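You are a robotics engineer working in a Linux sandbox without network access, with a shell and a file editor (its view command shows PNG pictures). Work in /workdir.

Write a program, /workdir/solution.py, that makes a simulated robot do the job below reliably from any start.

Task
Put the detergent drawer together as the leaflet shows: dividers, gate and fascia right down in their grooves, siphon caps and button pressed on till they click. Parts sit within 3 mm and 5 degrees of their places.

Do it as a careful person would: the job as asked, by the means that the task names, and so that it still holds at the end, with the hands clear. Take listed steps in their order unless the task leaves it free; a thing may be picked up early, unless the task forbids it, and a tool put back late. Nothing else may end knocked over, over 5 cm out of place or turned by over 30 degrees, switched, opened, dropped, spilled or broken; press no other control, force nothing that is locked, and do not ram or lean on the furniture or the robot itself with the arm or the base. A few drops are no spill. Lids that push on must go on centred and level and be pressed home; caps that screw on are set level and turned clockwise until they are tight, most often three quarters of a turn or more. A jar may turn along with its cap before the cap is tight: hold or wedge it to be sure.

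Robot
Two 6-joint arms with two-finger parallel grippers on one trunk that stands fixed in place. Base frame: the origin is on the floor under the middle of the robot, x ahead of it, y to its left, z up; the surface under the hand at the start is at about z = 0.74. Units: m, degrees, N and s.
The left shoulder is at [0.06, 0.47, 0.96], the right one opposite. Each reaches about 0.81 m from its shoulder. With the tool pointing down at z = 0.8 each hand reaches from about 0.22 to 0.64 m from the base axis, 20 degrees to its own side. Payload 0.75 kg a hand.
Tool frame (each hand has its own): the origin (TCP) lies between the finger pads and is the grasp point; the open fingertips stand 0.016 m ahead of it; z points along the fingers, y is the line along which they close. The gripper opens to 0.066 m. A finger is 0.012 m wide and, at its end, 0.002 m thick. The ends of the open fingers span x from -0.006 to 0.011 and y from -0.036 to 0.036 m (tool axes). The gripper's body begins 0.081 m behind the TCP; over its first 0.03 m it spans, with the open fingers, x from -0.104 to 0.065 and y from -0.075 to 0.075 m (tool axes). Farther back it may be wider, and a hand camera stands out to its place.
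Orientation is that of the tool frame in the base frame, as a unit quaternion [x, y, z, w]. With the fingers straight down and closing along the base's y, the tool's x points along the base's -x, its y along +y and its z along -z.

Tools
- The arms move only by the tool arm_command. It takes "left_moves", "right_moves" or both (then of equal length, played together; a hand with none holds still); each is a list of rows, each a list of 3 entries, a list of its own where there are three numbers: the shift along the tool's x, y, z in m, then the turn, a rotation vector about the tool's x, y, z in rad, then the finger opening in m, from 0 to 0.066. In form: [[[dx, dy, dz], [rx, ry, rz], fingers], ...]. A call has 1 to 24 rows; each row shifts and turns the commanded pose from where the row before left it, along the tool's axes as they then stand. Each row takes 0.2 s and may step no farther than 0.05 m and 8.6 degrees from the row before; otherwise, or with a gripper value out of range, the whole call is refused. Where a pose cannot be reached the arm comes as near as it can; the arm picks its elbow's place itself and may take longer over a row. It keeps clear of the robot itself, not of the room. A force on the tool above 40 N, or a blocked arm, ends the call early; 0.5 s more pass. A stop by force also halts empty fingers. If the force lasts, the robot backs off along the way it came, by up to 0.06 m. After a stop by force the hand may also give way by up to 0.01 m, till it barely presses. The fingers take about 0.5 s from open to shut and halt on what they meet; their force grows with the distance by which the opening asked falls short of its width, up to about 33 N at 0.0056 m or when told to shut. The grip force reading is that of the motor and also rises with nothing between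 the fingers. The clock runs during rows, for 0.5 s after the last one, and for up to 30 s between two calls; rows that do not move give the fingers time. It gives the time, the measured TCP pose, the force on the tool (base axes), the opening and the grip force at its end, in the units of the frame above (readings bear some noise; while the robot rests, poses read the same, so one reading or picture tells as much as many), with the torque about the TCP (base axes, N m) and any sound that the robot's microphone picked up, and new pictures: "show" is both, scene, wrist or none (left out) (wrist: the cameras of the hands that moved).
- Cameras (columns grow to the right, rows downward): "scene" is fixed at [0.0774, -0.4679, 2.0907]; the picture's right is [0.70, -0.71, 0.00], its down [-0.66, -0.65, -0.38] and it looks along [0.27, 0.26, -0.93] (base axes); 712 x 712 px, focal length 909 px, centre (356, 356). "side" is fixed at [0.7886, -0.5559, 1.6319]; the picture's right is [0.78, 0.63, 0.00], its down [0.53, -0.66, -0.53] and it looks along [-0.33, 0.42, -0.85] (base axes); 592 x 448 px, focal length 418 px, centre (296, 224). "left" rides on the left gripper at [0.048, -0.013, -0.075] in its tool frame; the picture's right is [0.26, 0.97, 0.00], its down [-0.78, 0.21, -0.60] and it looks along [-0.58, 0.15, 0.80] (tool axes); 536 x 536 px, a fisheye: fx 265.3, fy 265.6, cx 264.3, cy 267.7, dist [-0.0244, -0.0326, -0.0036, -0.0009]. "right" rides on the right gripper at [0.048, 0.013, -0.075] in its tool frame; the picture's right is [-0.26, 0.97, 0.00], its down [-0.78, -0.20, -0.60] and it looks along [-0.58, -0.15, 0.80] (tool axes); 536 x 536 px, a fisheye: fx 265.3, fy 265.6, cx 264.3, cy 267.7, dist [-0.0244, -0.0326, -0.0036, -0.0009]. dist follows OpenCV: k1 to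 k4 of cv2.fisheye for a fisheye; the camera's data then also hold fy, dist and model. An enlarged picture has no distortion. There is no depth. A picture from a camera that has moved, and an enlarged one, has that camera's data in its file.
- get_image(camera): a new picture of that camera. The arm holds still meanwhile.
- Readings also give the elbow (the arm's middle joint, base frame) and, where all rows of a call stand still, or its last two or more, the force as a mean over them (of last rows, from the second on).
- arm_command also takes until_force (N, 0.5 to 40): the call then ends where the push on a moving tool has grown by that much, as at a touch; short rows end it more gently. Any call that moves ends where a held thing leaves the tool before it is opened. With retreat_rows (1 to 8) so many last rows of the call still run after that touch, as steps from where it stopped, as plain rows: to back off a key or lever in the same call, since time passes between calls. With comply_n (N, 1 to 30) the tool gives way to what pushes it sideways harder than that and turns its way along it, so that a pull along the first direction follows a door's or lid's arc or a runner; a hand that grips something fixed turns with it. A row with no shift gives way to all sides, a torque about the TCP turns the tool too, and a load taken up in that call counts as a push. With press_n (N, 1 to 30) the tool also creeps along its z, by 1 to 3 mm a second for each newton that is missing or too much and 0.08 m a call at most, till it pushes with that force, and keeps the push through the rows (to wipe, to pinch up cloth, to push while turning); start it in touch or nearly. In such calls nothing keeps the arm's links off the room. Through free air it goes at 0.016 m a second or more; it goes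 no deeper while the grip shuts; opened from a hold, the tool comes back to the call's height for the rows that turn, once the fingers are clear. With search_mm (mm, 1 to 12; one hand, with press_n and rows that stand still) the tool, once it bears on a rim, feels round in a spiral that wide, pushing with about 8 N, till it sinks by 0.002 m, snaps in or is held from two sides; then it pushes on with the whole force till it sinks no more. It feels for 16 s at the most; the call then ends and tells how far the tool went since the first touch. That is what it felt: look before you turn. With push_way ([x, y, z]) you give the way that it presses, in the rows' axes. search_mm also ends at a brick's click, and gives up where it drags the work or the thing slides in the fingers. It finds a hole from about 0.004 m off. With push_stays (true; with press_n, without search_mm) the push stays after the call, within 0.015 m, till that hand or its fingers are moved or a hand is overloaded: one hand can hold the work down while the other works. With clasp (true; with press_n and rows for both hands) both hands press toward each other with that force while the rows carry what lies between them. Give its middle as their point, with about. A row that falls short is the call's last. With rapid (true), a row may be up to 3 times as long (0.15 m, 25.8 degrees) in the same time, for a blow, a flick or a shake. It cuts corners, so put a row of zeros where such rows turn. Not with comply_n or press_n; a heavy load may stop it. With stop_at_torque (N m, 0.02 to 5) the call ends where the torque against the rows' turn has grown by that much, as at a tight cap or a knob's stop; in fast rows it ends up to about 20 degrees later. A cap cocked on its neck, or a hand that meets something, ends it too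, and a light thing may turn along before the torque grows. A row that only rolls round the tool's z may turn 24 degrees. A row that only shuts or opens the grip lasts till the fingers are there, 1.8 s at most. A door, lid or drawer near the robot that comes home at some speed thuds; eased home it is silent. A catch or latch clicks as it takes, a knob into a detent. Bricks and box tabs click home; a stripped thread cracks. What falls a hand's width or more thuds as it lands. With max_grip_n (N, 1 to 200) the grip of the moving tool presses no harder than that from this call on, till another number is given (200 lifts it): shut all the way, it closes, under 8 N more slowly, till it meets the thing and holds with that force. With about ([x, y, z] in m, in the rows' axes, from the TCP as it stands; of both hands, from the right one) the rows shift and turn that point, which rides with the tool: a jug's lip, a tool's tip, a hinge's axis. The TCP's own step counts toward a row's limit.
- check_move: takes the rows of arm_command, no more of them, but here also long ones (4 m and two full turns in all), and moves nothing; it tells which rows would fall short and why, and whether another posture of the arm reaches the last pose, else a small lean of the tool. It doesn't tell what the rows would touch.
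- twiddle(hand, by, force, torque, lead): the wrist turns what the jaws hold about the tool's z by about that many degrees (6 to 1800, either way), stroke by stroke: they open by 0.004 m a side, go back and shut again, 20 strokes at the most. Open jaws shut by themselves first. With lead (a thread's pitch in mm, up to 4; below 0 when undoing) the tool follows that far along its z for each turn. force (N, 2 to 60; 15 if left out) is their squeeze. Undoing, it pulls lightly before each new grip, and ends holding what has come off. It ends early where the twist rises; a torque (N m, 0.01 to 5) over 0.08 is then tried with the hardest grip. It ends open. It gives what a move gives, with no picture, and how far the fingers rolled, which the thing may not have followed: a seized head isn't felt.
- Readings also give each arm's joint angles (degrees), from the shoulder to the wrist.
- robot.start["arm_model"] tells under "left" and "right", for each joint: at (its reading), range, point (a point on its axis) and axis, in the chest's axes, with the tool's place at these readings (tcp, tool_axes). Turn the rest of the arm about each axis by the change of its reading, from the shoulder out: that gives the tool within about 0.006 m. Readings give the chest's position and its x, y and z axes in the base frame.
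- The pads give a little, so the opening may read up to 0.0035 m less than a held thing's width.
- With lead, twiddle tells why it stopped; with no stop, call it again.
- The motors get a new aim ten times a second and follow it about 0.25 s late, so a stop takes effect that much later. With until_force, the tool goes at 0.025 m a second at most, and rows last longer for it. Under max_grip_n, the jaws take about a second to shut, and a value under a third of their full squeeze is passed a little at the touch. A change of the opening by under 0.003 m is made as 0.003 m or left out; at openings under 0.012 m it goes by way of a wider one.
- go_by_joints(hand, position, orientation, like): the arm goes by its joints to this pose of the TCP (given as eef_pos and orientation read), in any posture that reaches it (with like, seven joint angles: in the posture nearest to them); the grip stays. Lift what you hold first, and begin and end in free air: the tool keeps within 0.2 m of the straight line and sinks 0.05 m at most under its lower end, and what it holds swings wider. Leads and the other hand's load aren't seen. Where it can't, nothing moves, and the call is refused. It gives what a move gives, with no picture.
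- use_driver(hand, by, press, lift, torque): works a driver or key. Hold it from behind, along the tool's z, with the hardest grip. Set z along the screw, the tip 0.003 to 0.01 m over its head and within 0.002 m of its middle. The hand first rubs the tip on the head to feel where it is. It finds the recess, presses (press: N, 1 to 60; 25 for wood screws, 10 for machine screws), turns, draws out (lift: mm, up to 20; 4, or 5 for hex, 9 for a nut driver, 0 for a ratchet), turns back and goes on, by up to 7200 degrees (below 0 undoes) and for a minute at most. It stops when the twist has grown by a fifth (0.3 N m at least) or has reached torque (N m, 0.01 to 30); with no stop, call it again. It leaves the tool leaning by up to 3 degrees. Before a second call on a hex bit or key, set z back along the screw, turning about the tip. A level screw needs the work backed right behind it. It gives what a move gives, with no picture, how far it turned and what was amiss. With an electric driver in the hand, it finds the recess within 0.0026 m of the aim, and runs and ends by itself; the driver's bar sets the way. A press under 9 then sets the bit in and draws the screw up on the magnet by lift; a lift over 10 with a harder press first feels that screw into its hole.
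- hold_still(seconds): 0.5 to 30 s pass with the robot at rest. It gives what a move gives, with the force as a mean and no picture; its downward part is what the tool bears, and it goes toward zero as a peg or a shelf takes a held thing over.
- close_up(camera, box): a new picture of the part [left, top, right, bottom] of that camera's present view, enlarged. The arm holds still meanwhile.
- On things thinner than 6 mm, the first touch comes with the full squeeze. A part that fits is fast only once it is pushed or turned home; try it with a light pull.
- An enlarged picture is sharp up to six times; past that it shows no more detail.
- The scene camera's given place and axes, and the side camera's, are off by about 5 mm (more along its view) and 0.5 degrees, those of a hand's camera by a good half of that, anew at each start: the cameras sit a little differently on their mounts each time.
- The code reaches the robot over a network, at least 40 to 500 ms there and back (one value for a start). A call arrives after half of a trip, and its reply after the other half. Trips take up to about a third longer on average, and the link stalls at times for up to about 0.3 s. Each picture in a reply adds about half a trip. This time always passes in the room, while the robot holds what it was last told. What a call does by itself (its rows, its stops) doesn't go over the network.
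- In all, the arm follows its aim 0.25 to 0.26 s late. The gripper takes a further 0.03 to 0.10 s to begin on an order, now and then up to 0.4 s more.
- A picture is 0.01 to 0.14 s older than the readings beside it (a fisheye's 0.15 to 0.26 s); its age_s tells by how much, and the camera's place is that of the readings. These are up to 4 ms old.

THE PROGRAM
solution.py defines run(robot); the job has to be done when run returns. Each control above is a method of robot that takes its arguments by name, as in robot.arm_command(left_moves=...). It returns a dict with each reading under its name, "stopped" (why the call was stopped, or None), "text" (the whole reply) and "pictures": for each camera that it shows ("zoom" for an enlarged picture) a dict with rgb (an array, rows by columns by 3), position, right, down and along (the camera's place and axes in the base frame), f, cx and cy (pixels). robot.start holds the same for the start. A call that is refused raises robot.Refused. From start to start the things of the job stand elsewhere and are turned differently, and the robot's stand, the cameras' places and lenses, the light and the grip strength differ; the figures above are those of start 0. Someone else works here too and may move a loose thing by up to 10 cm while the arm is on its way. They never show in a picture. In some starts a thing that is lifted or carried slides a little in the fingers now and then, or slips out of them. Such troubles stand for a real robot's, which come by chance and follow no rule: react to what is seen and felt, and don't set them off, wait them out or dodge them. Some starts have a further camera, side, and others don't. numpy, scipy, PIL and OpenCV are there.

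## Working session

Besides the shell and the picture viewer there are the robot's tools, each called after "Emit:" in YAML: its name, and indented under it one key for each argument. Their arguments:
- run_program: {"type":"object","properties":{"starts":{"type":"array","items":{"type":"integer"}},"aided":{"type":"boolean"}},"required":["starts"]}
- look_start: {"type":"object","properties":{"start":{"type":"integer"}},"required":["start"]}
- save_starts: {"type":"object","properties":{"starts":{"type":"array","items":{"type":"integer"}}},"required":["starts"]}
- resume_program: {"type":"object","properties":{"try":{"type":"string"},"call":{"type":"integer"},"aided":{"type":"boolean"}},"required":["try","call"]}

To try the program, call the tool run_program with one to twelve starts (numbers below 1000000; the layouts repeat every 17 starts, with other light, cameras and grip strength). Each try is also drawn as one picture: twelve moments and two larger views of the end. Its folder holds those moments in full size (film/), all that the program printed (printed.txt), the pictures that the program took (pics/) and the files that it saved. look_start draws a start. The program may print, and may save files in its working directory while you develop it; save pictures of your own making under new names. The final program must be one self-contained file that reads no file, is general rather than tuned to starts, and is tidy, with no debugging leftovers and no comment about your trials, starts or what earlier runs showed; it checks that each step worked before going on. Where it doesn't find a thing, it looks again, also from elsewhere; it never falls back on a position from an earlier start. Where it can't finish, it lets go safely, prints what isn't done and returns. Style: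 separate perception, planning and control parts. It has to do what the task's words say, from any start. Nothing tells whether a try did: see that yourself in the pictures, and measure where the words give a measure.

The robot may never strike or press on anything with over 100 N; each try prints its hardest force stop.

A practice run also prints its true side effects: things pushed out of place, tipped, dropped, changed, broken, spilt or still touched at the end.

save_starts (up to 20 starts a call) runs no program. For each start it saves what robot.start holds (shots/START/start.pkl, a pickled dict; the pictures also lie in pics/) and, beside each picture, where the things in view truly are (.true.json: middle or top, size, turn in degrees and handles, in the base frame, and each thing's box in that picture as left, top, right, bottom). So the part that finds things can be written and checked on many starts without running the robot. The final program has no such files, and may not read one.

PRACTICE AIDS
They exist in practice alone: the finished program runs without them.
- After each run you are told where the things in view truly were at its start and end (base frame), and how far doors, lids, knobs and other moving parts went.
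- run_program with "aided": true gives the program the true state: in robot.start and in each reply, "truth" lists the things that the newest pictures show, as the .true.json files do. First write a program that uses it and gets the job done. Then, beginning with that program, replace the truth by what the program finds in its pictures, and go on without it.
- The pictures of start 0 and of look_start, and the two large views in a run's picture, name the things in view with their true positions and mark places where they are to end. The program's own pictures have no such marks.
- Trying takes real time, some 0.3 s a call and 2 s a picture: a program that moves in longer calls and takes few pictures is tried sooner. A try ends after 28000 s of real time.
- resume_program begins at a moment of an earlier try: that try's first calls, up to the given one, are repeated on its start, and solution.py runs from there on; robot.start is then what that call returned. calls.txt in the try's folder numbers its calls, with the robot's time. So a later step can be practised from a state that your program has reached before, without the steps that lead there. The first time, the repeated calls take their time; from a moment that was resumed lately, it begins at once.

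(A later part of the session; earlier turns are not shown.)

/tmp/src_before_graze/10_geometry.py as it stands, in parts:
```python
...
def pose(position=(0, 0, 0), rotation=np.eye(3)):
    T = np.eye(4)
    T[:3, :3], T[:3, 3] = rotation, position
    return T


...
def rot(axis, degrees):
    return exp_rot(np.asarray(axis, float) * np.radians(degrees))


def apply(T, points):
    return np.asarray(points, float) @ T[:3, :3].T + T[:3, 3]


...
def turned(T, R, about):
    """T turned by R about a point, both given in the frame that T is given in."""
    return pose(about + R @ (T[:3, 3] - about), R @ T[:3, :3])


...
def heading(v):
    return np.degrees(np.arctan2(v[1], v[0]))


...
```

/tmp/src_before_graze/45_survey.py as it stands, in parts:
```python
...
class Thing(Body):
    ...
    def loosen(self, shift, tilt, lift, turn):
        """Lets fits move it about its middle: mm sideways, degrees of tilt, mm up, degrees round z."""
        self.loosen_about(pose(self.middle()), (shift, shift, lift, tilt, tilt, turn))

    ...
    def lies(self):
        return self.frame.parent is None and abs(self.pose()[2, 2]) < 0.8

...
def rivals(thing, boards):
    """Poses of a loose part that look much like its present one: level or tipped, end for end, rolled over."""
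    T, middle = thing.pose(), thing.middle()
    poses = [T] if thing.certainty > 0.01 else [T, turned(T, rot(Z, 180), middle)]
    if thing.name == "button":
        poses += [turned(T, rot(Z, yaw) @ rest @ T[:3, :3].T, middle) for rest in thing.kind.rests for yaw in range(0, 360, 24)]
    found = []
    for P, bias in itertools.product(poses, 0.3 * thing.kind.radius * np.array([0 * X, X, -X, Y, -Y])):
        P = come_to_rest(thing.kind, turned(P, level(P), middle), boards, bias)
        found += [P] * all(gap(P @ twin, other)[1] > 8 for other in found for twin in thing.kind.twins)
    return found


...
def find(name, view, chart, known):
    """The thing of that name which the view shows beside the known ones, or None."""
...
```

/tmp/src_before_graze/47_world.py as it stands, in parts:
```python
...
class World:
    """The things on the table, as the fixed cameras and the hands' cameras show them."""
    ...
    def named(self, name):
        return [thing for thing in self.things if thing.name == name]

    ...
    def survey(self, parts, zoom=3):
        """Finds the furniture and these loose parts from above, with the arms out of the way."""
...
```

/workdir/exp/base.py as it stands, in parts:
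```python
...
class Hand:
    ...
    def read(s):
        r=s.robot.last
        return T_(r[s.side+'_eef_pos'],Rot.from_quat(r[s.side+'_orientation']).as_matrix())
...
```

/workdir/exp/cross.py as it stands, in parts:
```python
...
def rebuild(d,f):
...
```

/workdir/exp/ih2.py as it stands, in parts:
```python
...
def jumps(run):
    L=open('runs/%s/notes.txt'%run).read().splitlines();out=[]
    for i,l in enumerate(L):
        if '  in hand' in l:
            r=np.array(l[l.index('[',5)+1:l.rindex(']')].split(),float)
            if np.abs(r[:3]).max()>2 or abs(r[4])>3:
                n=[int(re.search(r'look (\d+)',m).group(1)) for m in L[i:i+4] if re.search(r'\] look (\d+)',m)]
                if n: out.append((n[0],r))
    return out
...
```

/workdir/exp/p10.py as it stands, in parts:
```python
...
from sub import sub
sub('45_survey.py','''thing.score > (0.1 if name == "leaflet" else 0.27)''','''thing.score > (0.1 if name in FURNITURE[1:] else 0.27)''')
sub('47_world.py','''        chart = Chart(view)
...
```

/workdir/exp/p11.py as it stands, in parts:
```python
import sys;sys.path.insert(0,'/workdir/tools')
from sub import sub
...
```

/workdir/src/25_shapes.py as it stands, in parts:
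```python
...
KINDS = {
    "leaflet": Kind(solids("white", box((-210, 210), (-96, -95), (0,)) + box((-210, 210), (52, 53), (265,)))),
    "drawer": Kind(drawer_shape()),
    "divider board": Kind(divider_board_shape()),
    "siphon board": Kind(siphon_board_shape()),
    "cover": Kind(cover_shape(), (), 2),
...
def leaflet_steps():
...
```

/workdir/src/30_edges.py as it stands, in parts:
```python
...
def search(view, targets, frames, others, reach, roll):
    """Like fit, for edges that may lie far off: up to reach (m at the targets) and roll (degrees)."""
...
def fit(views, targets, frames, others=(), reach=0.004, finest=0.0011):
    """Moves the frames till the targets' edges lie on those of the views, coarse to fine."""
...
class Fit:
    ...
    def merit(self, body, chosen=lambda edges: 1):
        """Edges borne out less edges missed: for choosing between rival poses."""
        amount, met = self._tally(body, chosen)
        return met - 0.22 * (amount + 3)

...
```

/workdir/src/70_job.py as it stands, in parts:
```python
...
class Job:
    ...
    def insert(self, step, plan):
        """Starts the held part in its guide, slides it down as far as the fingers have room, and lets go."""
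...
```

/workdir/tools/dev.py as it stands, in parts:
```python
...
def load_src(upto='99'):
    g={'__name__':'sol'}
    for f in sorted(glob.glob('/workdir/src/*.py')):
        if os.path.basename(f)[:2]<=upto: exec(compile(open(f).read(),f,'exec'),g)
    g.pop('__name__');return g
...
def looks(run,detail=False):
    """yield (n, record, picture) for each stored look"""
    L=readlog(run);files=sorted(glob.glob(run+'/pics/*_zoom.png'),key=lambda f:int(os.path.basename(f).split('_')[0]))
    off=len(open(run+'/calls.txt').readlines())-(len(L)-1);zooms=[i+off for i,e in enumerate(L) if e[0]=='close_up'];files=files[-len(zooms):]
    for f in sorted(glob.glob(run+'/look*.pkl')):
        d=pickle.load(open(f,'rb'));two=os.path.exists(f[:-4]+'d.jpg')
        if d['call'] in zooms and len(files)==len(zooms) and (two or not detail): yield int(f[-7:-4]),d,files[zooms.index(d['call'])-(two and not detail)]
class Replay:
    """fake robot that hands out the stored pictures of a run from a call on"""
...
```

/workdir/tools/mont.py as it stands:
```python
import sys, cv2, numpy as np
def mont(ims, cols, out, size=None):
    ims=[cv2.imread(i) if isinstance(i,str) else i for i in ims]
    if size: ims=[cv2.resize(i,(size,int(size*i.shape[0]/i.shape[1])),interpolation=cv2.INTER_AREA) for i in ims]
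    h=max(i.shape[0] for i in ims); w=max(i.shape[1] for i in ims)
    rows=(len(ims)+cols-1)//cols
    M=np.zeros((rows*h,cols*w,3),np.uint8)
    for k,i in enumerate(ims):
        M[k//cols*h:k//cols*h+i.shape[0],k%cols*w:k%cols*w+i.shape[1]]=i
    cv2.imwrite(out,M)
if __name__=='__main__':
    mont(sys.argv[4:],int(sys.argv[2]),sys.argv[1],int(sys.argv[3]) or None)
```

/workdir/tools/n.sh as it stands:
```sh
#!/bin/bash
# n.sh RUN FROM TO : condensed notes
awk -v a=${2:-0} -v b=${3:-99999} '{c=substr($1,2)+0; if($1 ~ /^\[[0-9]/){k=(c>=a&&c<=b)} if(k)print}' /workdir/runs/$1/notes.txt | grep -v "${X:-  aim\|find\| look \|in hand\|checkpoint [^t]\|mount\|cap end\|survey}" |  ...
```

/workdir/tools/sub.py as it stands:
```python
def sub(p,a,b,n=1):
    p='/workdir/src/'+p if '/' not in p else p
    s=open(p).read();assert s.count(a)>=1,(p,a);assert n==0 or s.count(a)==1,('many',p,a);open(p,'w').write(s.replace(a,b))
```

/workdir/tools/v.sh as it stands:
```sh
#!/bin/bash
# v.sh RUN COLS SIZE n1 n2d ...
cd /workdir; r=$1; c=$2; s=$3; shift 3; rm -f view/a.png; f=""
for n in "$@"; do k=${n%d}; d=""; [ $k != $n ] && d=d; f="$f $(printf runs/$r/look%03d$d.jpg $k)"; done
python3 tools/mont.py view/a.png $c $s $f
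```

Emit:
run_program:
  starts: [55,62,67,69,74,80,81,82]

```text
start 55: the program ran to its end; ended at 926 s after 500 calls; force stops 0; side effects: none; picture: runs/038_start55/film.png
truly, at the start (base frame, m): detergent drawer middle [0.476, -0.039, 0.764], turned -138.0 degrees; long divider middle [0.491, -0.379, 0.771], turned -85.0 degrees; short divider middle [0.48, 0.217, 0.771], turned -92.0 degrees; short divider middle [0.478, 0.152, 0.771], turned -92.0 degrees; liquid gate middle [0.369, 0.187, 0.776], turned -92.0 degrees; softener cover middle [0.415, -0.382, 0.759], turned -102.0 degrees; drawer fascia middle [0.454, 0.334, 0.784], turned 98.0 degrees; siphon cap middle [0.357, -0.227, 0.757], turned -162.0 degrees; siphon cap middle [0.313, -0.299, 0.757], turned -99.0 degrees; release button middle [0.329, -0.45, 0.757], turned 147.0 degrees; divider board middle [0.43, 0.223, 0.75], turned -92.0 degrees; siphon board middle [0.418, -0.33, 0.751], turned -86.0 degrees; yellow t-shirt middle [0.675, 0.464, 0.775], its own corners (two of the hem, then the upper outer ends) [[0.68, 0.544, 0.742], [0.698, 0.468, 0.741], [0.577, 0.447, 0.741], [0.748, 0.524, 0.743]], the middle of its top edge [0.622, 0.372, 0.742], 17% lying open; drawer leaflet middle [0.721, -0.141, 0.873], turned -89.0 degrees
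truly, at the end (base frame, m): detergent drawer middle [0.396, -0.038, 0.764], turned -98.0 degrees; long divider middle [0.397, -0.039, 0.766], turned -98.0 degrees; short divider middle [0.419, -0.08, 0.766], turned 83.0 degrees; short divider middle [0.429, -0.007, 0.766], turned -97.0 degrees; liquid gate middle [0.37, -0.025, 0.771], turned 82.0 degrees; softener cover middle [0.419, -0.081, 0.792], turned 82.0 degrees; drawer fascia middle [0.412, 0.078, 0.775], turned -98.0 degrees; siphon cap middle [0.414, -0.117, 0.766], turned -8.0 degrees; siphon cap middle [0.424, -0.043, 0.766], turned -27.0 degrees; release button middle [0.356, -0.133, 0.785], turned -98.0 degrees
the fascia is not where it was
The drawer is put together.

start 62: the program ran to its end; ended at 1029 s after 495 calls; force stops 0; side effects: none; picture: runs/038_start62/film.png
truly, at the start (base frame, m): detergent drawer middle [0.471, -0.011, 0.764], turned 180.0 degrees; long divider middle [0.592, -0.314, 0.771], turned -90.0 degrees; short divider middle [0.519, 0.194, 0.771], turned -99.0 degrees; short divider middle [0.509, 0.129, 0.771], turned -99.0 degrees; liquid gate middle [0.405, 0.179, 0.776], turned -99.0 degrees; softener cover middle [0.523, -0.445, 0.759], turned 89.0 degrees; drawer fascia middle [0.481, 0.268, 0.784], turned -99.0 degrees; siphon cap middle [0.423, -0.225, 0.757], turned -19.0 degrees; siphon cap middle [0.368, -0.289, 0.757], turned -37.0 degrees; release button middle [0.37, -0.415, 0.757], turned -147.0 degrees; divider board middle [0.471, 0.207, 0.75], turned -99.0 degrees
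truly, at the end (base frame, m): detergent drawer middle [0.409, -0.053, 0.764], turned -94.0 degrees; long divider middle [0.409, -0.053, 0.766], turned -94.0 degrees; short divider middle [0.434, -0.092, 0.766], turned -94.0 degrees; short divider middle [0.439, -0.018, 0.766], turned -94.0 degrees; liquid gate middle [0.382, -0.041, 0.771], turned 86.0 degrees; softener cover middle [0.434, -0.092, 0.792], turned 86.0 degrees; drawer fascia middle [0.417, 0.065, 0.775], turned -94.0 degrees; siphon cap middle [0.432, -0.129, 0.766], turned 14.0 degrees; siphon cap middle [0.437, -0.056, 0.766], turned 27.0 degrees; release button middle [0.374, -0.15, 0.785], turned -94.0 degrees
The drawer is put together.

start 67: the program ran to its end; ended at 1053 s after 531 calls; force stops 0; side effects: none; picture: runs/038_start67/film.png
truly, at the start (base frame, m): detergent drawer middle [0.448, -0.152, 0.764], turned 139.0 degrees; long divider middle [0.52, -0.438, 0.771], turned -90.0 degrees; short divider middle [0.504, 0.108, 0.771], turned -94.0 degrees; short divider middle [0.499, 0.044, 0.771], turned -94.0 degrees; liquid gate middle [0.392, 0.084, 0.776], turned -94.0 degrees; softener cover middle [0.44, -0.438, 0.759], turned -90.0 degrees; drawer fascia middle [0.457, 0.213, 0.784], turned 96.0 degrees; siphon cap middle [0.303, -0.318, 0.748], turned -167.0 degrees; siphon cap middle [0.335, -0.431, 0.757], turned 164.0 degrees; release button middle [0.339, -0.551, 0.757], turned 83.0 degrees; divider board middle [0.455, 0.117, 0.75], turned -94.0 degrees; siphon board middle [0.435, -0.438, 0.751], turned -90.0 degrees; drawer leaflet middle [0.716, -0.246, 0.873], turned -84.0 degrees
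truly, at the end (base frame, m): detergent drawer middle [0.438, -0.147, 0.764], turned -94.0 degrees; long divider middle [0.438, -0.148, 0.766], turned -94.0 degrees; short divider middle [0.469, -0.113, 0.766], turned 87.0 degrees; short divider middle [0.464, -0.187, 0.766], turned 86.0 degrees; liquid gate middle [0.411, -0.135, 0.771], turned 86.0 degrees; softener cover middle [0.464, -0.188, 0.792], turned -94.0 degrees; drawer fascia middle [0.446, -0.03, 0.775], turned -94.0 degrees; siphon cap middle [0.466, -0.15, 0.766], turned -18.0 degrees; siphon cap middle [0.461, -0.224, 0.766], turned -96.0 degrees; release button middle [0.404, -0.244, 0.785], turned -94.0 degrees
the cover is not where it was
The drawer is put together.

start 69: the program ran to its end; ended at 912 s after 465 calls; force stops 0; side effects: none; picture: runs/038_start69/film.png
truly, at the start (base frame, m): detergent drawer middle [0.469, -0.045, 0.764], turned 58.0 degrees; long divider middle [0.574, -0.351, 0.771], turned -99.0 degrees; short divider middle [0.55, 0.217, 0.771], turned -88.0 degrees; short divider middle [0.553, 0.152, 0.771], turned -88.0 degrees; liquid gate middle [0.442, 0.18, 0.776], turned -88.0 degrees; softener cover middle [0.495, -0.339, 0.759], turned -99.0 degrees; drawer fascia middle [0.498, 0.283, 0.784], turned -88.0 degrees; siphon cap middle [0.373, -0.262, 0.754], turned 176.0 degrees; siphon cap middle [0.386, -0.297, 0.757], turned 26.0 degrees; release button middle [0.356, -0.371, 0.754], turned -66.0 degrees; divider board middle [0.5, 0.221, 0.75], turned -88.0 degrees; siphon board middle [0.49, -0.338, 0.751], turned -99.0 degrees
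truly, at the end (base frame, m): detergent drawer middle [0.394, -0.073, 0.764], turned -95.0 degrees; long divider middle [0.394, -0.073, 0.766], turned -95.0 degrees; short divider middle [0.418, -0.114, 0.766], turned 84.0 degrees; short divider middle [0.425, -0.04, 0.766], turned 85.0 degrees; liquid gate middle [0.367, -0.061, 0.771], turned 85.0 degrees; softener cover middle [0.419, -0.114, 0.792], turned 85.0 degrees; drawer fascia middle [0.406, 0.051, 0.775], turned 85.0 degrees; siphon cap middle [0.415, -0.151, 0.766], turned -81.0 degrees; siphon cap middle [0.422, -0.077, 0.766], turned -91.0 degrees; release button middle [0.357, -0.169, 0.785], turned 85.0 degrees
The drawer is put together.

start 74: the program ran to its end; ended at 1321 s after 626 calls; force stops 0; side effects: none; picture: runs/038_start74/film.png
truly, at the start (base frame, m): detergent drawer middle [0.455, -0.014, 0.764], turned -157.0 degrees; long divider middle [0.522, -0.376, 0.771], turned 84.0 degrees; short divider middle [0.533, 0.214, 0.771], turned -90.0 degrees; short divider middle [0.533, 0.149, 0.771], turned -90.0 degrees; liquid gate middle [0.423, 0.182, 0.776], turned -90.0 degrees; softener cover middle [0.472, -0.315, 0.759], turned -100.0 degrees; drawer fascia middle [0.508, 0.248, 0.784], turned 95.0 degrees; siphon cap middle [0.376, -0.264, 0.757], turned -16.0 degrees; siphon cap middle [0.4, -0.333, 0.757], turned -97.0 degrees; release button middle [0.382, -0.403, 0.757], turned -134.0 degrees; divider board middle [0.483, 0.219, 0.75], turned -90.0 degrees; siphon board middle [0.467, -0.314, 0.751], turned -100.0 degrees
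truly, at the end (base frame, m): detergent drawer middle [0.416, -0.039, 0.764], turned -87.0 degrees; long divider middle [0.416, -0.039, 0.766], turned -87.0 degrees; short divider middle [0.447, -0.075, 0.766], turned -87.0 degrees; short divider middle [0.443, -0.001, 0.766], turned -87.0 degrees; liquid gate middle [0.388, -0.031, 0.771], turned -86.0 degrees; softener cover middle [0.447, -0.075, 0.792], turned -87.0 degrees; drawer fascia middle [0.409, 0.079, 0.775], turned -87.0 degrees; siphon cap middle [0.444, -0.038, 0.766], turned -38.0 degrees; siphon cap middle [0.449, -0.112, 0.766], turned 0.0 degrees; release button middle [0.394, -0.14, 0.785], turned -87.0 degrees
the left arm was stopped: stopped in row 6 (left hand): the held thing left the tool; the commanded pose is now the measured one
the fingers missed the button
the fingers do not get to the button
the fingers missed the button
The drawer is put together.

start 80: the program ran to its end; ended at 1058 s after 547 calls; force stops 0; side effects: none; picture: runs/038_start80/film.png
truly, at the start (base frame, m): detergent drawer middle [0.432, -0.045, 0.764], turned -161.0 degrees; long divider middle [0.51, -0.375, 0.771], turned -97.0 degrees; short divider middle [0.455, 0.22, 0.771], turned -96.0 degrees; short divider middle [0.447, 0.155, 0.771], turned -96.0 degrees; liquid gate middle [0.342, 0.199, 0.776], turned -96.0 degrees; softener cover middle [0.431, -0.366, 0.759], turned -97.0 degrees; drawer fascia middle [0.412, 0.292, 0.784], turned -96.0 degrees; siphon cap middle [0.393, -0.259, 0.757], turned -11.0 degrees; siphon cap middle [0.311, -0.288, 0.756], turned 157.0 degrees; release button middle [0.346, -0.475, 0.757], turned -44.0 degrees; divider board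 middle [0.405, 0.23, 0.75], turned -96.0 degrees; siphon board middle [0.426, -0.365, 0.751], turned -97.0 degrees; drawer leaflet middle [0.716, -0.056, 0.873], turned -84.0 degrees
truly, at the end (base frame, m): detergent drawer middle [0.377, -0.062, 0.764], turned -85.0 degrees; long divider middle [0.377, -0.063, 0.766], turned -85.0 degrees; short divider middle [0.408, -0.098, 0.766], turned 95.0 degrees; short divider middle [0.402, -0.024, 0.766], turned -85.0 degrees; liquid gate middle [0.348, -0.055, 0.771], turned 94.0 degrees; softener cover middle [0.408, -0.099, 0.792], turned 94.0 degrees; drawer fascia middle [0.367, 0.055, 0.775], turned -85.0 degrees; siphon cap middle [0.405, -0.061, 0.766], turned 29.0 degrees; siphon cap middle [0.411, -0.135, 0.766], turned 0.0 degrees; release button middle [0.357, -0.163, 0.785], turned -86.0 degrees
The drawer is put together.

start 81: the program ran to its end; ended at 1118 s after 602 calls; force stops 0; side effects: none; picture: runs/038_start81/film.png
truly, at the start (base frame, m): detergent drawer middle [0.432, -0.08, 0.764], turned 166.0 degrees; long divider middle [0.524, -0.315, 0.771], turned -91.0 degrees; short divider middle [0.444, 0.247, 0.771], turned -93.0 degrees; short divider middle [0.44, 0.182, 0.771], turned -93.0 degrees; liquid gate middle [0.332, 0.22, 0.776], turned -93.0 degrees; softener cover middle [0.444, -0.314, 0.759], turned -91.0 degrees; drawer fascia middle [0.398, 0.317, 0.784], turned -93.0 degrees; siphon cap middle [0.31, -0.241, 0.754], turned -161.0 degrees; siphon cap middle [0.37, -0.288, 0.757], turned -69.0 degrees; release button middle [0.367, -0.459, 0.748], turned 130.0 degrees; divider board middle [0.394, 0.255, 0.75], turned -93.0 degrees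; siphon board middle [0.439, -0.313, 0.751], turned -91.0 degrees; drawer leaflet middle [0.732, 0.031, 0.873], turned -80.0 degrees
truly, at the end (base frame, m): detergent drawer middle [0.378, -0.019, 0.764], turned -104.0 degrees; long divider middle [0.378, -0.019, 0.766], turned -104.0 degrees; short divider middle [0.396, -0.063, 0.766], turned 76.0 degrees; short divider middle [0.414, 0.009, 0.766], turned 76.0 degrees; liquid gate middle [0.353, -0.003, 0.771], turned 77.0 degrees; softener cover middle [0.397, -0.062, 0.792], turned 76.0 degrees; drawer fascia middle [0.406, 0.095, 0.775], turned -104.0 degrees; siphon cap middle [0.387, -0.099, 0.766], turned -20.0 degrees; siphon cap middle [0.405, -0.027, 0.766], turned -2.0 degrees; release button middle [0.327, -0.109, 0.785], turned -104.0 degrees
the button is not where it was
the button is not where it was
the button is not where it was
The drawer is put together.

start 82: the program ran to its end; ended at 1499 s after 718 calls; force stops 0; side effects: none; picture: runs/038_start82/film.png
truly, at the start (base frame, m): detergent drawer middle [0.561, -0.127, 0.764], turned -165.0 degrees; long divider middle [0.629, -0.443, 0.771], turned -94.0 degrees; short divider middle [0.591, 0.116, 0.771], turned -92.0 degrees; short divider middle [0.589, 0.051, 0.771], turned -92.0 degrees; liquid gate middle [0.48, 0.086, 0.776], turned -92.0 degrees; softener cover middle [0.549, -0.437, 0.759], turned -94.0 degrees; drawer fascia middle [0.566, 0.29, 0.754], turned 67.0 degrees; siphon cap middle [0.41, -0.364, 0.748], turned 176.0 degrees; siphon cap middle [0.473, -0.431, 0.769], turned -94.0 degrees; release button middle [0.518, -0.584, 0.748], turned -16.0 degrees; divider board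 middle [0.541, 0.122, 0.75], turned -92.0 degrees
truly, at the end (base frame, m): detergent drawer middle [0.499, -0.095, 0.764], turned 12.0 degrees; long divider middle [0.499, -0.095, 0.766], turned 12.0 degrees; short divider middle [0.458, -0.075, 0.766], turned -168.0 degrees; short divider middle [0.53, -0.059, 0.766], turned -168.0 degrees; liquid gate middle [0.495, -0.124, 0.771], turned 12.0 degrees; softener cover middle [0.53, -0.059, 0.792], turned 12.0 degrees; drawer fascia middle [0.384, -0.121, 0.775], turned 12.0 degrees; siphon cap middle [0.566, -0.052, 0.766], turned 164.0 degrees; siphon cap middle [0.494, -0.067, 0.766], turned -30.0 degrees; release button middle [0.601, -0.101, 0.785], turned 12.0 degrees
the short divider does not enter its guide
The drawer is put together.
```

```bash
cd /workdir; ls runs/038_start69 | grep -v "^look\|^state"; grep -n "fascia" runs/038_start69/notes.txt | grep -v "] look" | cut -c1-220; grep -n "] look" runs/038_start69/notes.txt | tail -16 | cut -c1-200; tools/n.sh 038_start69 405 470 | cut -c1-150
```

```text
calls.txt
film
film.png
log.pkl
notes.txt
pics
printed.txt
solution.py
15:[21 19s] find fascia 0.6
19:[21 19s] survey [('drawer', np.float64(0.77)), ('siphon board', np.float64(0.7)), ('divider board', np.float64(0.58)), ('leaflet', np.float64(0.7)), ('cover', np.float64(0.77)), ('gate', np.float64(0.6)), ('cap', np.f
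351:[369 748s] next fascia -3.0 -3.0 best -2.8
353:[374 769s] take fascia left -2.04 lean 8.0 [-6.    3.95 70.56] 0.012 0.013000000000000001
426:[454 900s] off seat fascia 0.65 [-0.63  0.43  0.99] 1.4647946793176614
427:[454 900s] checkpoint done fascia
431:[465 909s] survey [('drawer', np.float64(0.76)), ('cover', np.float64(0.7)), ('gate', np.float64(0.69)), ('cap', 0.0), ('cap', 0.0), ('button', 0.0), ('long divider', np.float64(0.45)), ('fascia', np.float64(0.65)), 
372:[399 817s] look 109 [-0.34  0.41 -0.1  -0.    0.27 -0.02] drawe:0.57 divid:0.75 cover:0.58 gate:0.63 long :0.39 fasci:0.64 short:0.22
375:[402 821s] look 110 [-0.17 -0.06 -0.22 -0.   -0.06 -0.33] drawe:0.49 divid:0.69 cover:0.60 gate:0.66 long :0.44 fasci:0.56 short:0.16
378:[406 827s] look 111 [ 0.16 -0.45  0.19 -0.14  0.06  0.16] drawe:0.75 divid:0.73 cover:0.66 gate:0.66 long :0.42 fasci:0.60 short:0.18
381:[409 832s] look 112 [ 0.28 -0.32 -0.09 -0.09 -0.02  0.08] drawe:0.64 divid:0.71 cover:0.63 gate:0.68 long :0.40 fasci:0.62 short:0.23
386:[414 839s] look 113 [-0.06  0.51 -0.11  0.02  0.03  0.09] drawe:0.59 divid:0.76 cover:0.61 gate:0.64 long :0.37 fasci:0.61 short:0.24
389:[417 843s] look 114 [ 0.08  0.5   0.05  0.06 -0.16 -0.  ] drawe:0.55 divid:0.75 cover:0.65 gate:0.64 long :0.49 fasci:0.57 short:0.17
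392:[421 850s] look 115 [-0.05 -0.4   0.17 -0.01  0.01 -0.06] drawe:0.76 divid:0.72 cover:0.66 gate:0.64 long :0.40 fasci:0.60 short:0.16
395:[424 854s] look 116 [ 0.12  0.26  0.18 -0.19 -0.   -0.01] drawe:0.69 divid:0.75 cover:0.63 gate:0.65 long :0.42 fasci:0.61 short:0.25
400:[429 862s] look 117 [-0.13  0.08 -0.2   0.1   0.07  0.08] drawe:0.60 divid:0.74 cover:0.62 gate:0.63 long :0.38 fasci:0.62 short:0.24
403:[432 866s] look 118 [ 0.31  0.29  0.02  0.1  -0.2   0.08] drawe:0.55 divid:0.75 cover:0.65 gate:0.67 long :0.48 fasci:0.56 short:0.17
406:[436 872s] look 119 [ 1.18 -0.72  0.23 -0.16 -0.52 -0.  ] drawe:0.75 divid:0.71 cover:0.69 gate:0.72 long :0.40 fasci:0.60 short:0.18
409:[439 876s] look 120 [-0.59  0.35  0.48  0.01 -0.1  -0.03] drawe:0.70 divid:0.75 cover:0.62 gate:0.66 long :0.38 fasci:0.61 short:0.27
415:[445 886s] look 121 [-0.26  0.26 -0.39  0.1   0.19 -0.07] drawe:0.60 divid:0.73 cover:0.60 gate:0.61 long :0.38 fasci:0.60 short:0.25
418:[448 890s] look 122 [-0.14  0.21 -0.2  -0.01  0.11  0.12] drawe:0.55 divid:0.76 cover:0.67 gate:0.68 long :0.38 fasci:0.57 short:0.23
422:[451 895s] look 123 [-0.26  0.2  -0.2   0.03  0.02 -0.06] drawe:0.56 divid:0.76 cover:0.46 gate:0.77 long :0.37 fasci:0.59 short:0.18
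425:[454 900s] look 124 [ 0.55 -0.4   0.13 -0.07  0.07  0.01] drawe:0.59 divid:0.71 cover:0.70 gate:0.69 long :0.45 fasci:0.65 short:0.06
[406 827s] rel [-6.13 -6.66 24.92 -6.06 -6.88 32.31] 16.5
[409 832s] rel [-4.41 -5.08 6.99 -3.63 -5.41 16.05] 2.0
[414 839s] rel [-3.86 -4.13 3.57 -2.08 -4.45 12.46] 1.1
[417 843s] rel [ -0.2 4.61 -13.69 -0.25 4.26 -4.26] 11.9
[421 850s] rel [-7.72 -9.4 27.28 -6.71 -9.48 31.92] 15.7
[424 854s] rel [-6.15 -4.97 7.35 -5.07 -5.22 15.2 ] 1.6
[429 862s] rel [-3.81 -2.22 2.62 -2.66 -2.51 11.05] 0.9
[432 866s] rel [ -0.45 5.71 -13.12 -1.12 5.37 -3.81] 12.7
[436 872s] rel [-6.14 -5.5 26.98 -6.05 -5.81 35.81] 19.1
[439 876s] rel [-5.73 -5.96 6.69 -4.54 -6.28 15.59] 2.3
[445 886s] rel [-3.37 -6.73 3.63 -2.17 -7. 11.81] 1.1
[448 890s] rel [ -0.51 2.63 -12.96 -0.77 2.28 -3.57] 12.9
[448 890s] down 0.000
[451 895s] rel [ -0.32 1.97 -46.11 -0.1 1.92 -42.51] 50.4
[454 900s] off seat fascia 0.65 [-0.63 0.43 0.99] 1.464
```

```bash
cd /workdir; sed -n 349,372p runs/038_start69/notes.txt | cut -c1-170; rm -f view/a.png; tools/v.sh 038_start69 4 470 102 103 104 105 106 107 123 124
```

```text
[369 748s] off seat button 0.66 [ 0.02 -0.35  0.53] 0.5424150673132427
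[369 748s] checkpoint done button
[369 748s] next fascia -3.0 -3.0 best -2.8
[374 769s] look 103 [ 1.15  0.01  0.33  0.26 -0.11  0.66] divid:0.74 fasci:0.67
[374 769s] take fascia left -2.04 lean 8.0 [-6.    3.95 70.56] 0.012 0.013000000000000001
[379 782s] look 104 [ 0.58 -0.4   0.27 -0.2  -0.27  0.62] drawe:0.38 divid:0.76 fasci:0.57
[380 785s]   aim [-0.13  0.63 -0.6  -0.09 -0.09  0.1 ] [ 0.6 -0.9  2.3]
[381 785s] look 105 [ 0.4   0.18 -0.03  0.05  0.03  0.09] drawe:0.69 divid:0.82 fasci:0.36
[382 787s]   aim [ 0.69  0.51  0.06 -0.09 -0.04  0.03] [ 0.2 -0.2  3.2]
[383 789s] gripped [-0.05  2.97 -0.57] 0.0113
[386 791s]   in hand [0. 0. 0. 0. 0. 0.]
[386 791s] look 106 [ 1.23 -1.11  0.54 -0.15 -0.05  0.33] drawe:0.63 sipho:0.53 divid:0.82 cover:0.58 fasci:0.49
[388 802s] checkpoint hover
[390 802s]   in hand [0. 0. 0. 0. 0. 0.]
[390 802s] look 107 [ 1.36  1.85  0.69 -0.09 -0.42  0.11] drawe:0.80 sipho:0.49 divid:0.77 cover:0.64 gate:0.55 butto:0.64 long :0.38 fasci:0.58 short:0.22
[390 802s] rel [ -9.27 -10.    29.21  -6.16 -10.42  39.09] 19.6
[391 807s]   aim [ 0.69 -0.72  1.17 -0.18  0.07 -0.12] [-4.8  5.9 -0.1]
[393 807s] look 108 [-0.44 -0.6  -0.33 -0.18  0.22  0.22] drawe:0.64 divid:0.79 cover:0.61 gate:0.66 long :0.38 fasci:0.61 short:0.26
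[393 807s] rel [-6.5  -6.54  6.6  -5.39 -6.82 14.96] 3.0
[394 810s]   aim [ 0.15 -0.15  0.82 -0.21 -0.15  0.03] [-5.   6.2 -0.6]
[395 813s]   aim [-0.08  0.86 -0.56  0.14 -0.17  0.12] [-5.8  5.9 -1.1]
[396 815s]   aim [-0.27  0.11 -0.91  0.16  0.06  0.13] [-6.8  6.  -0.9]
[397 817s]   aim [ 0.52  0.03  0.41 -0.06 -0.03  0.01] [-5.7  5.9  0.1]
[399 817s] look 109 [-0.34  0.41 -0.1  -0.    0.27 -0.02] drawe:0.57 divid:0.75 cover:0.58 gate:0.63 long :0.39 fasci:0.64 short:0.22
```

View /workdir/view/a.png

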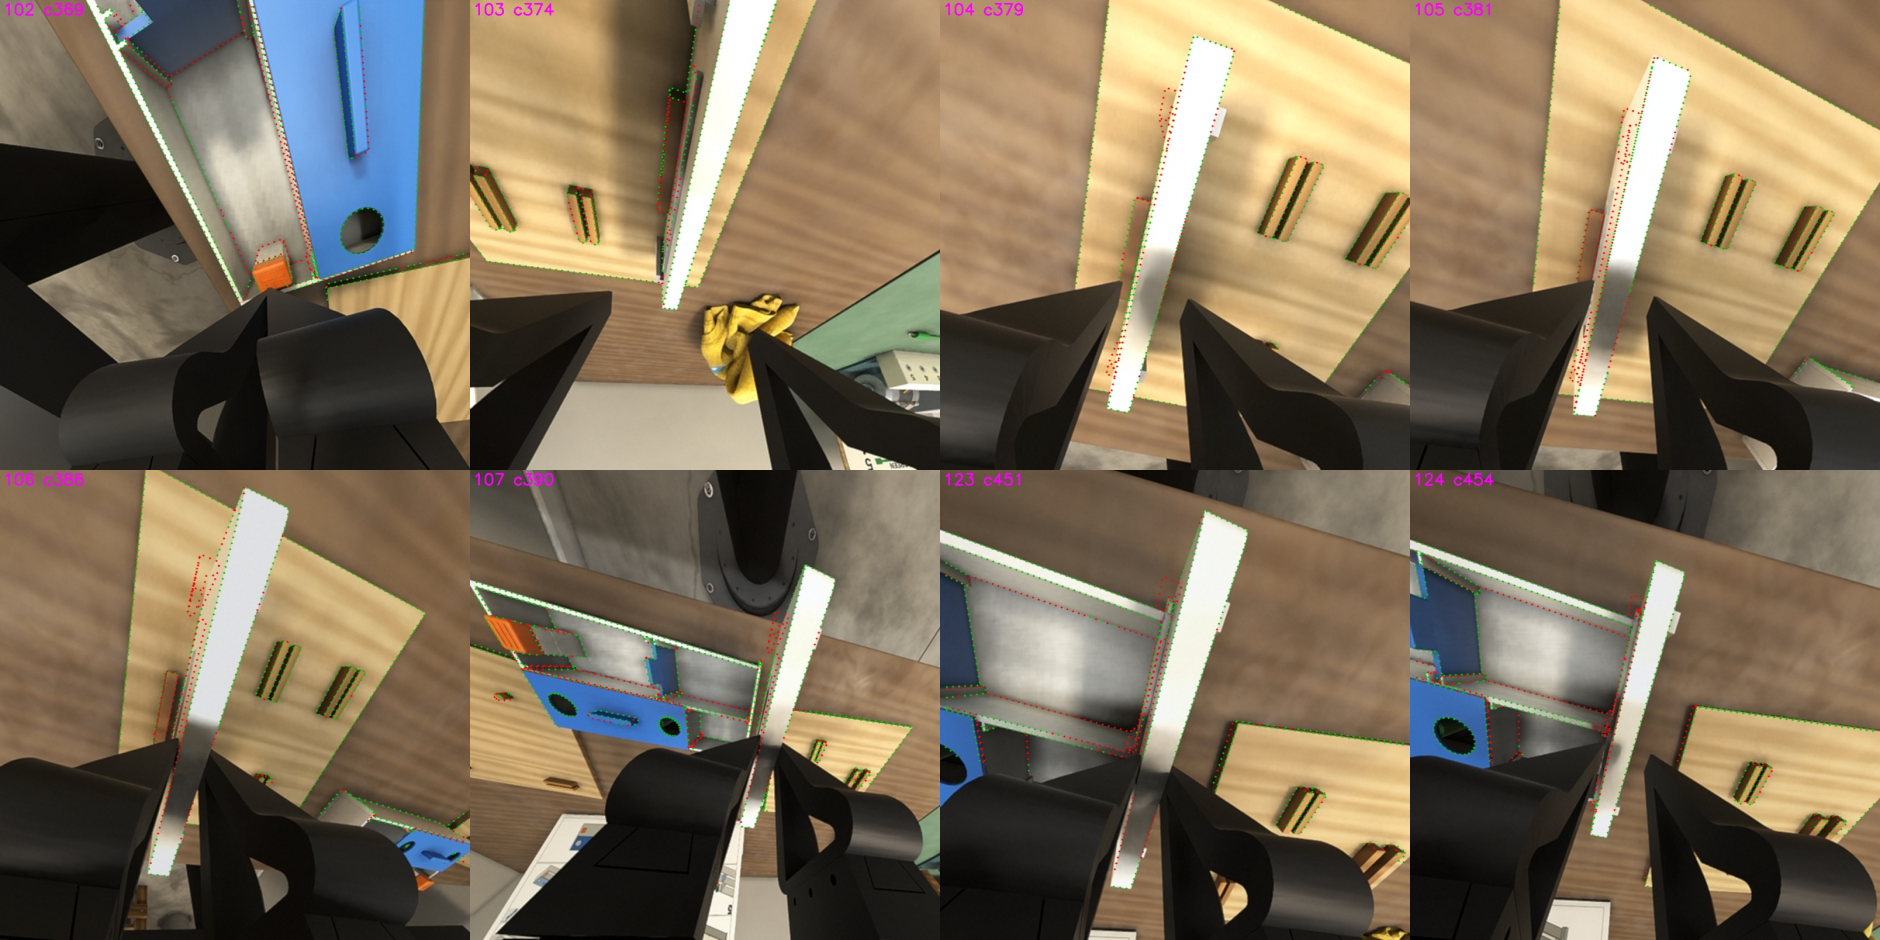

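```bash
cd /workdir; cat > exp/rev.py <<'E'
import sys,re;sys.path.insert(0,'tools');sys.path.insert(0,'exp')
from cross import *
np.set_printoptions(precision=0,suppress=True,linewidth=200)
F=turned(np.eye(4),rot(Z,180),KINDS['fascia'].top)
for run in sys.argv[1:]:
    L=open(run+'/notes.txt').read();i=L.find('next fascia')
    if i<0: continue
    first=int(re.search(r'look (\d+)',L[i:]).group(1));out=[];k=0
    for n,d,f in looks(run):
        if n<first: continue
        tool,v,th,D=rebuild(d,f);t=[t for t in th if t.name=='fascia']
        if not t or abs(t[0].pose()[2,2])<.8 or any(x.held for x in th if x is not t[0]): continue
        t=t[0];T=t.frame.T;m=[]
        for P in (T,T@F):
            t.frame.T=P;t.loosen(1,.5,.5,.5);o=fit([v],[t],[t.frame],th,.002,.001);m.append((o.merit(t),o.merit(t,lambda e:e.points[:,0]>.002)))
        m=np.array(m);out.append('%d%s:%.0f/%.0f'%(n,'h' if t.held else 's' if t.seated else '',*(m[0]-m[1])));k+=1
        if k>7: break
    print(run[5:],' '.join(out))
E
export OMP_NUM_THREADS=1 OPENBLAS_NUM_THREADS=1; python3 exp/rev.py runs/038* & python3 exp/rev.py runs/037* runs/036*; wait
```

```text
038_start55 110:11/4 115h:29/18 116:17/13 117:24/10 118:-29/19 119:-32/12 120h:40/35 121h:29/23
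038_start62 128:32/35 129:35/39 130:36/40 131h:7/13 132h:18/27 133h:21/26 134h:22/21 135h:15/13
038_start67 136:44/56 137:79/62 138:44/49 139h:22/19 140h:17/5 141h:11/-0 142h:18/7 143h:22/14
038_start69 103:0/-2 104:21/3 105:-15/-10 106h:-13/4 107h:-10/2 108h:-13/6 109h:-12/8 110h:-15/-9
038_start74 150:31/45 151:43/60 152:46/58 153h:20/25 154h:27/29 155h:27/29 156h:29/31 157h:30/32
038_start80 141:27/29 142:33/41 143:34/41 144h:16/18 145h:24/28 146h:22/27 147h:22/27 148h:16/11
038_start81 139:26/17 140:66/64 141:56/61 142h:22/24 143h:27/28 144h:26/30 145h:30/31 146h:6/11
038_start82 185:55/28 186:0/0 190:23/34 191:18/49 192:13/38 193h:22/22 194h:26/24 195h:28/26
037_start52 173:28/31 174:44/54 175:21/37 176h:14/22 177h:19/26 178h:17/23 179h:19/23 180h:14/11
037_start57 170:22/25 171:29/51 172:26/46 173h:16/20 174h:19/22 175h:19/23 176h:20/25 177h:20/13
037_start58 155:-0/-1 156:22/15 157:-12/-19 158h:-8/7 159h:-15/5 160h:-17/4 161h:-15/5 162h:-15/6
037_start60 119:41/35 120:74/60 121:66/52 122h:38/29 123h:15/3 124h:18/7 125h:20/9 126h:20/8
037_start61 106:14/9 107:29/42 108:27/39 109h:15/21 110h:17/25 111h:16/26 112h:20/28 113h:15/25
037_start67 123:18/20 124:41/37 125:21/28 126h:28/26 127h:19/15 128h:25/32 129h:28/34 130h:16/14
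036_start34 127:53/52 128:55/45 129:47/38 130h:14/12 131h:16/3 132h:14/5 133h:17/8 134h:18/13
036_start36 122:0/0 126:13/23 127:23/44 128:22/43 129h:8/9 134h:20/27 135h:16/24 136h:19/26
036_start37 124:4/6 125:41/59 126:39/50 127h:26/28 128h:29/31 129h:28/31 130h:27/30 131h:17/15
036_start39 187h:42/16 188:32/12 193:16/19 194:2/24 195:-29/17 196h:-1/15 197h:15/26 198h:1/15
036_start42 109:15/14 110:44/41 111:44/51 112h:18/21 113h:23/29 114h:16/20 115h:26/29 116h:15/11
036_start49 126:4/0 127:-23/-12 128:-27/6 129h:-11/-4 130h:-12/8 131h:-14/6 132h:-15/5 133h:-13/-3
```

```bash
cd /workdir; cat exp/sv.py; ls shots | head -30 | tr '\n' ' '; ls shots/1 shots/1/pics; python3 - <<'E'
import json,glob
for s in range(17):
    for f in glob.glob('shots/%d/pics/*scene*.true.json'%s):
        j=json.load(open(f));j=j if isinstance(j,list) else j.get('things',j)
        print(s,[{k:v for k,v in t.items() if k in('middle','turn','turned','turn_deg')} for t in j if 'fascia' in str(t.get('name'))])
E
```

```text
import sys,time;sys.path.insert(0,'tools')
from dev import *
G=load_src();globals().update(G)
tiles=[]
for run in sys.argv[1:]:
    r=Replay(run,0);w=World(r);t=time.time()
    keep={};vv=w.camera.view
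    def view(*a): keep['v']=vv(*a);return keep['v']
    w.camera.view=view
    try: w.survey([s.name for s in leaflet_steps()])
    except Trouble as e: print(run,e);continue
    print(run[5:],len(w.things),' '.join('%s:%.2f'%(t.name[:5],t.score) for t in w.things),w.edge,round(time.time()-t))
    v=keep['v'];im=np.clip(v.rgb[:,:,::-1],0,255).astype(np.uint8).copy()
    for t in w.things:
        for s in t.solids: cv2.polylines(im,[cv2.convexHull(np.round(v.project(apply(t.pose(),s.corners))).astype(np.int32))],True,(255,0,255),1,cv2.LINE_AA)
    px=v.project(np.vstack([t.corners() for t in w.things if t.name!='leaflet']));a,b=np.maximum(px.min(0)-40,0).astype(int),(px.max(0)+40).astype(int)
    cv2.imwrite('view/sv_%s.jpg'%run[5:],im[a[1]:b[1],a[0]:b[0]])
0 1 10 11 12 13 14 15 16 2 3 4 5 6 7 8 9 shots/1:
pics
start.pkl

shots/1/pics:
000_left.json
000_left.png
000_left.true.json
000_right.json
000_right.png
000_right.true.json
000_scene.json
000_scene.png
000_scene.true.json
000_side.json
000_side.png
000_side.true.json
0 [{}]
1 [{}]
2 [{}]
3 [{}]
4 [{}]
5 [{}]
6 [{}]
7 [{}]
8 [{}]
9 [{}]
10 [{}]
11 [{}]
12 [{}]
13 [{}]
14 [{}]
15 [{}]
16 [{}]
```

```bash
cd /workdir; python3 - <<'E'
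import json,glob
j=json.load(open('shots/1/pics/000_scene.true.json'));j=j if isinstance(j,list) else j.get('things',j)
print([t for t in j if 'fascia' in str(t.get('name'))])
E
cat > /tmp/p16.py <<'E'
import sys;sys.path.insert(0,'/workdir/tools')
from sub import sub
sub('45_survey.py','''    poses = [T] if thing.certainty > 0.01 else [T, turned(T, rot(Z, 180), middle)]''','''    pivot = middle if thing.lies() else apply(T, thing.kind.top)
    poses = [T] if thing.certainty > 0.01 else [T, turned(T, rot(Z, 180), pivot)]''')
E
python3 /tmp/p16.py
```

```text
[{'name': 'drawer fascia', 'centre': [0.498, 0.283, 0.784], 'size': [0.019, 0.15, 0.07], 'yaw': -88.0, 'tilt': 0, 'foot_top_z': [0.749, 0.819], 'box': [415, 197, 497, 253]}]
```

```bash
cd /workdir; cat > exp/sv2.py <<'E'
"""survey replay: fascia and long divider against the true turn, with the margin over the reverse"""
import sys,time,json,re;sys.path.insert(0,'tools')
from dev import *
G=load_src();globals().update(G)
for run in sys.argv[1:]:
    r=Replay(run,0);w=World(r);keep={};vv=w.camera.view
    def view(*a): keep['v']=vv(*a);return keep['v']
    w.camera.view=view;w.survey([s.name for s in leaflet_steps()]);v=keep['v']
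    j=json.load(open('shots/%d/pics/000_scene.true.json'%(int(run.split('start')[1])%17)));j=j if isinstance(j,list) else j.get('things',j)
    out=[len(w.things)]
    for name in('fascia','long divider'):
        tr=[t for t in j if name in t['name']][0]
        for t in w.named(name):
            T=t.pose();m=[]
            for P in (T,turned(T,rot(Z,180),apply(T,t.kind.top))):
                t.frame.T=P;t.loosen(2,1,.5,1);m.append(fit([v],[t],[t.frame],w.things,.002).merit(t))
            t.frame.T=T
            out.append('%s lies %d tilt %s yaw err %.0f margin %.0f'%(name,t.lies(),tr['tilt'],(heading(T[:3,0])-tr['yaw']+180)%360-180,m[0]-m[1]))
    print(run[5:],*out,flush=True)
E
export OMP_NUM_THREADS=1 OPENBLAS_NUM_THREADS=1; python3 exp/sv2.py runs/038* runs/035* > /tmp/a.txt & python3 exp/sv2.py runs/037* runs/036*; wait; cat /tmp/a.txt
```

```text
037_start52 13 fascia lies 0 tilt 0 yaw err 0 margin 35 long divider lies 0 tilt 0 yaw err 0 margin 37
037_start55 13 fascia lies 0 tilt 0 yaw err -1 margin 46 long divider lies 0 tilt 0 yaw err -0 margin 26
037_start57 13 fascia lies 0 tilt 0 yaw err 1 margin 20 long divider lies 0 tilt 0 yaw err 1 margin 20
037_start58 13 fascia lies 0 tilt 0 yaw err 0 margin 17 long divider lies 0 tilt 0 yaw err -0 margin 34
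037_start60 13 fascia lies 0 tilt 0 yaw err 0 margin 23 long divider lies 0 tilt 0 yaw err 1 margin 25
037_start61 13 fascia lies 0 tilt 0 yaw err -1 margin 31 long divider lies 0 tilt 0 yaw err -0 margin 33
037_start62 13 fascia lies 0 tilt 0 yaw err 0 margin 32 long divider lies 0 tilt 0 yaw err -0 margin 29
037_start67 13 fascia lies 0 tilt 0 yaw err 0 margin 22 long divider lies 0 tilt 0 yaw err -0 margin 28
036_start34 13 fascia lies 0 tilt 0 yaw err 0 margin 20 long divider lies 0 tilt 0 yaw err -0 margin 29
036_start36 13 fascia lies 0 tilt 0 yaw err -0 margin 20 long divider lies 0 tilt 0 yaw err 0 margin 33
036_start37 13 fascia lies 0 tilt 0 yaw err 0 margin 39 long divider lies 0 tilt 0 yaw err -1 margin 31
036_start39 13 fascia lies 1 tilt 90 yaw err -170 margin 138 long divider lies 0 tilt 0 yaw err -0 margin 30
036_start40 13 fascia lies 0 tilt 0 yaw err 0 margin 9 long divider lies 0 tilt 0 yaw err 0 margin 37
036_start42 13 fascia lies 0 tilt 0 yaw err -1 margin 38 long divider lies 0 tilt 0 yaw err -1 margin 47
036_start49 13 fascia lies 0 tilt 0 yaw err 0 margin 29 long divider lies 0 tilt 0 yaw err 0 margin 29
036_start50 13 fascia lies 0 tilt 0 yaw err 0 margin 36 long divider lies 0 tilt 0 yaw err -0 margin 36
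038_start55 13 fascia lies 0 tilt 0 yaw err -1 margin 48 long divider lies 0 tilt 0 yaw err -0 margin 26
038_start62 13 fascia lies 0 tilt 0 yaw err 0 margin 32 long divider lies 0 tilt 0 yaw err -0 margin 29
038_start67 13 fascia lies 0 tilt 0 yaw err 0 margin 22 long divider lies 0 tilt 0 yaw err -0 margin 28
038_start69 13 fascia lies 0 tilt 0 yaw err 0 margin 27 long divider lies 0 tilt 0 yaw err 0 margin 28
038_start74 13 fascia lies 0 tilt 0 yaw err -0 margin 22 long divider lies 0 tilt 0 yaw err -0 margin 32
038_start80 13 fascia lies 0 tilt 0 yaw err -0 margin 29 long divider lies 0 tilt 0 yaw err -0 margin 49
038_start81 13 fascia lies 0 tilt 0 yaw err -0 margin 31 long divider lies 0 tilt 0 yaw err 0 margin 31
038_start82 13 fascia lies 1 tilt 98 yaw err -10 margin 152 long divider lies 0 tilt 0 yaw err -0 margin 39
035_start1 13 fascia lies 0 tilt 0 yaw err -0 margin 33 long divider lies 0 tilt 0 yaw err -0 margin 64
035_start10 13 fascia lies 0 tilt 0 yaw err -1 margin 29 long divider lies 0 tilt 0 yaw err -1 margin 28
035_start11 13 fascia lies 0 tilt 0 yaw err -0 margin 29 long divider lies 0 tilt 0 yaw err -1 margin 28
035_start12 13 fascia lies 0 tilt 0 yaw err -0 margin 21 long divider lies 0 tilt 0 yaw err 0 margin 36
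035_start13 13 fascia lies 0 tilt 0 yaw err -1 margin 37 long divider lies 0 tilt 0 yaw err -0 margin 42
035_start14 13 fascia lies 1 tilt 98 yaw err 3 margin 129 long divider lies 0 tilt 0 yaw err -1 margin 27
035_start15 13 fascia lies 0 tilt 0 yaw err -0 margin 18 long divider lies 0 tilt 0 yaw err 0 margin 27
035_start16 13 fascia lies 0 tilt 0 yaw err -0 margin 26 long divider lies 0 tilt 0 yaw err 180 margin 64
035_start4 13 fascia lies 0 tilt 0 yaw err -0 margin 34 long divider lies 0 tilt 0 yaw err 0 margin 27
035_start6 13 fascia lies 0 tilt 0 yaw err 1 margin 17 long divider lies 0 tilt 0 yaw err 1 margin 30
```

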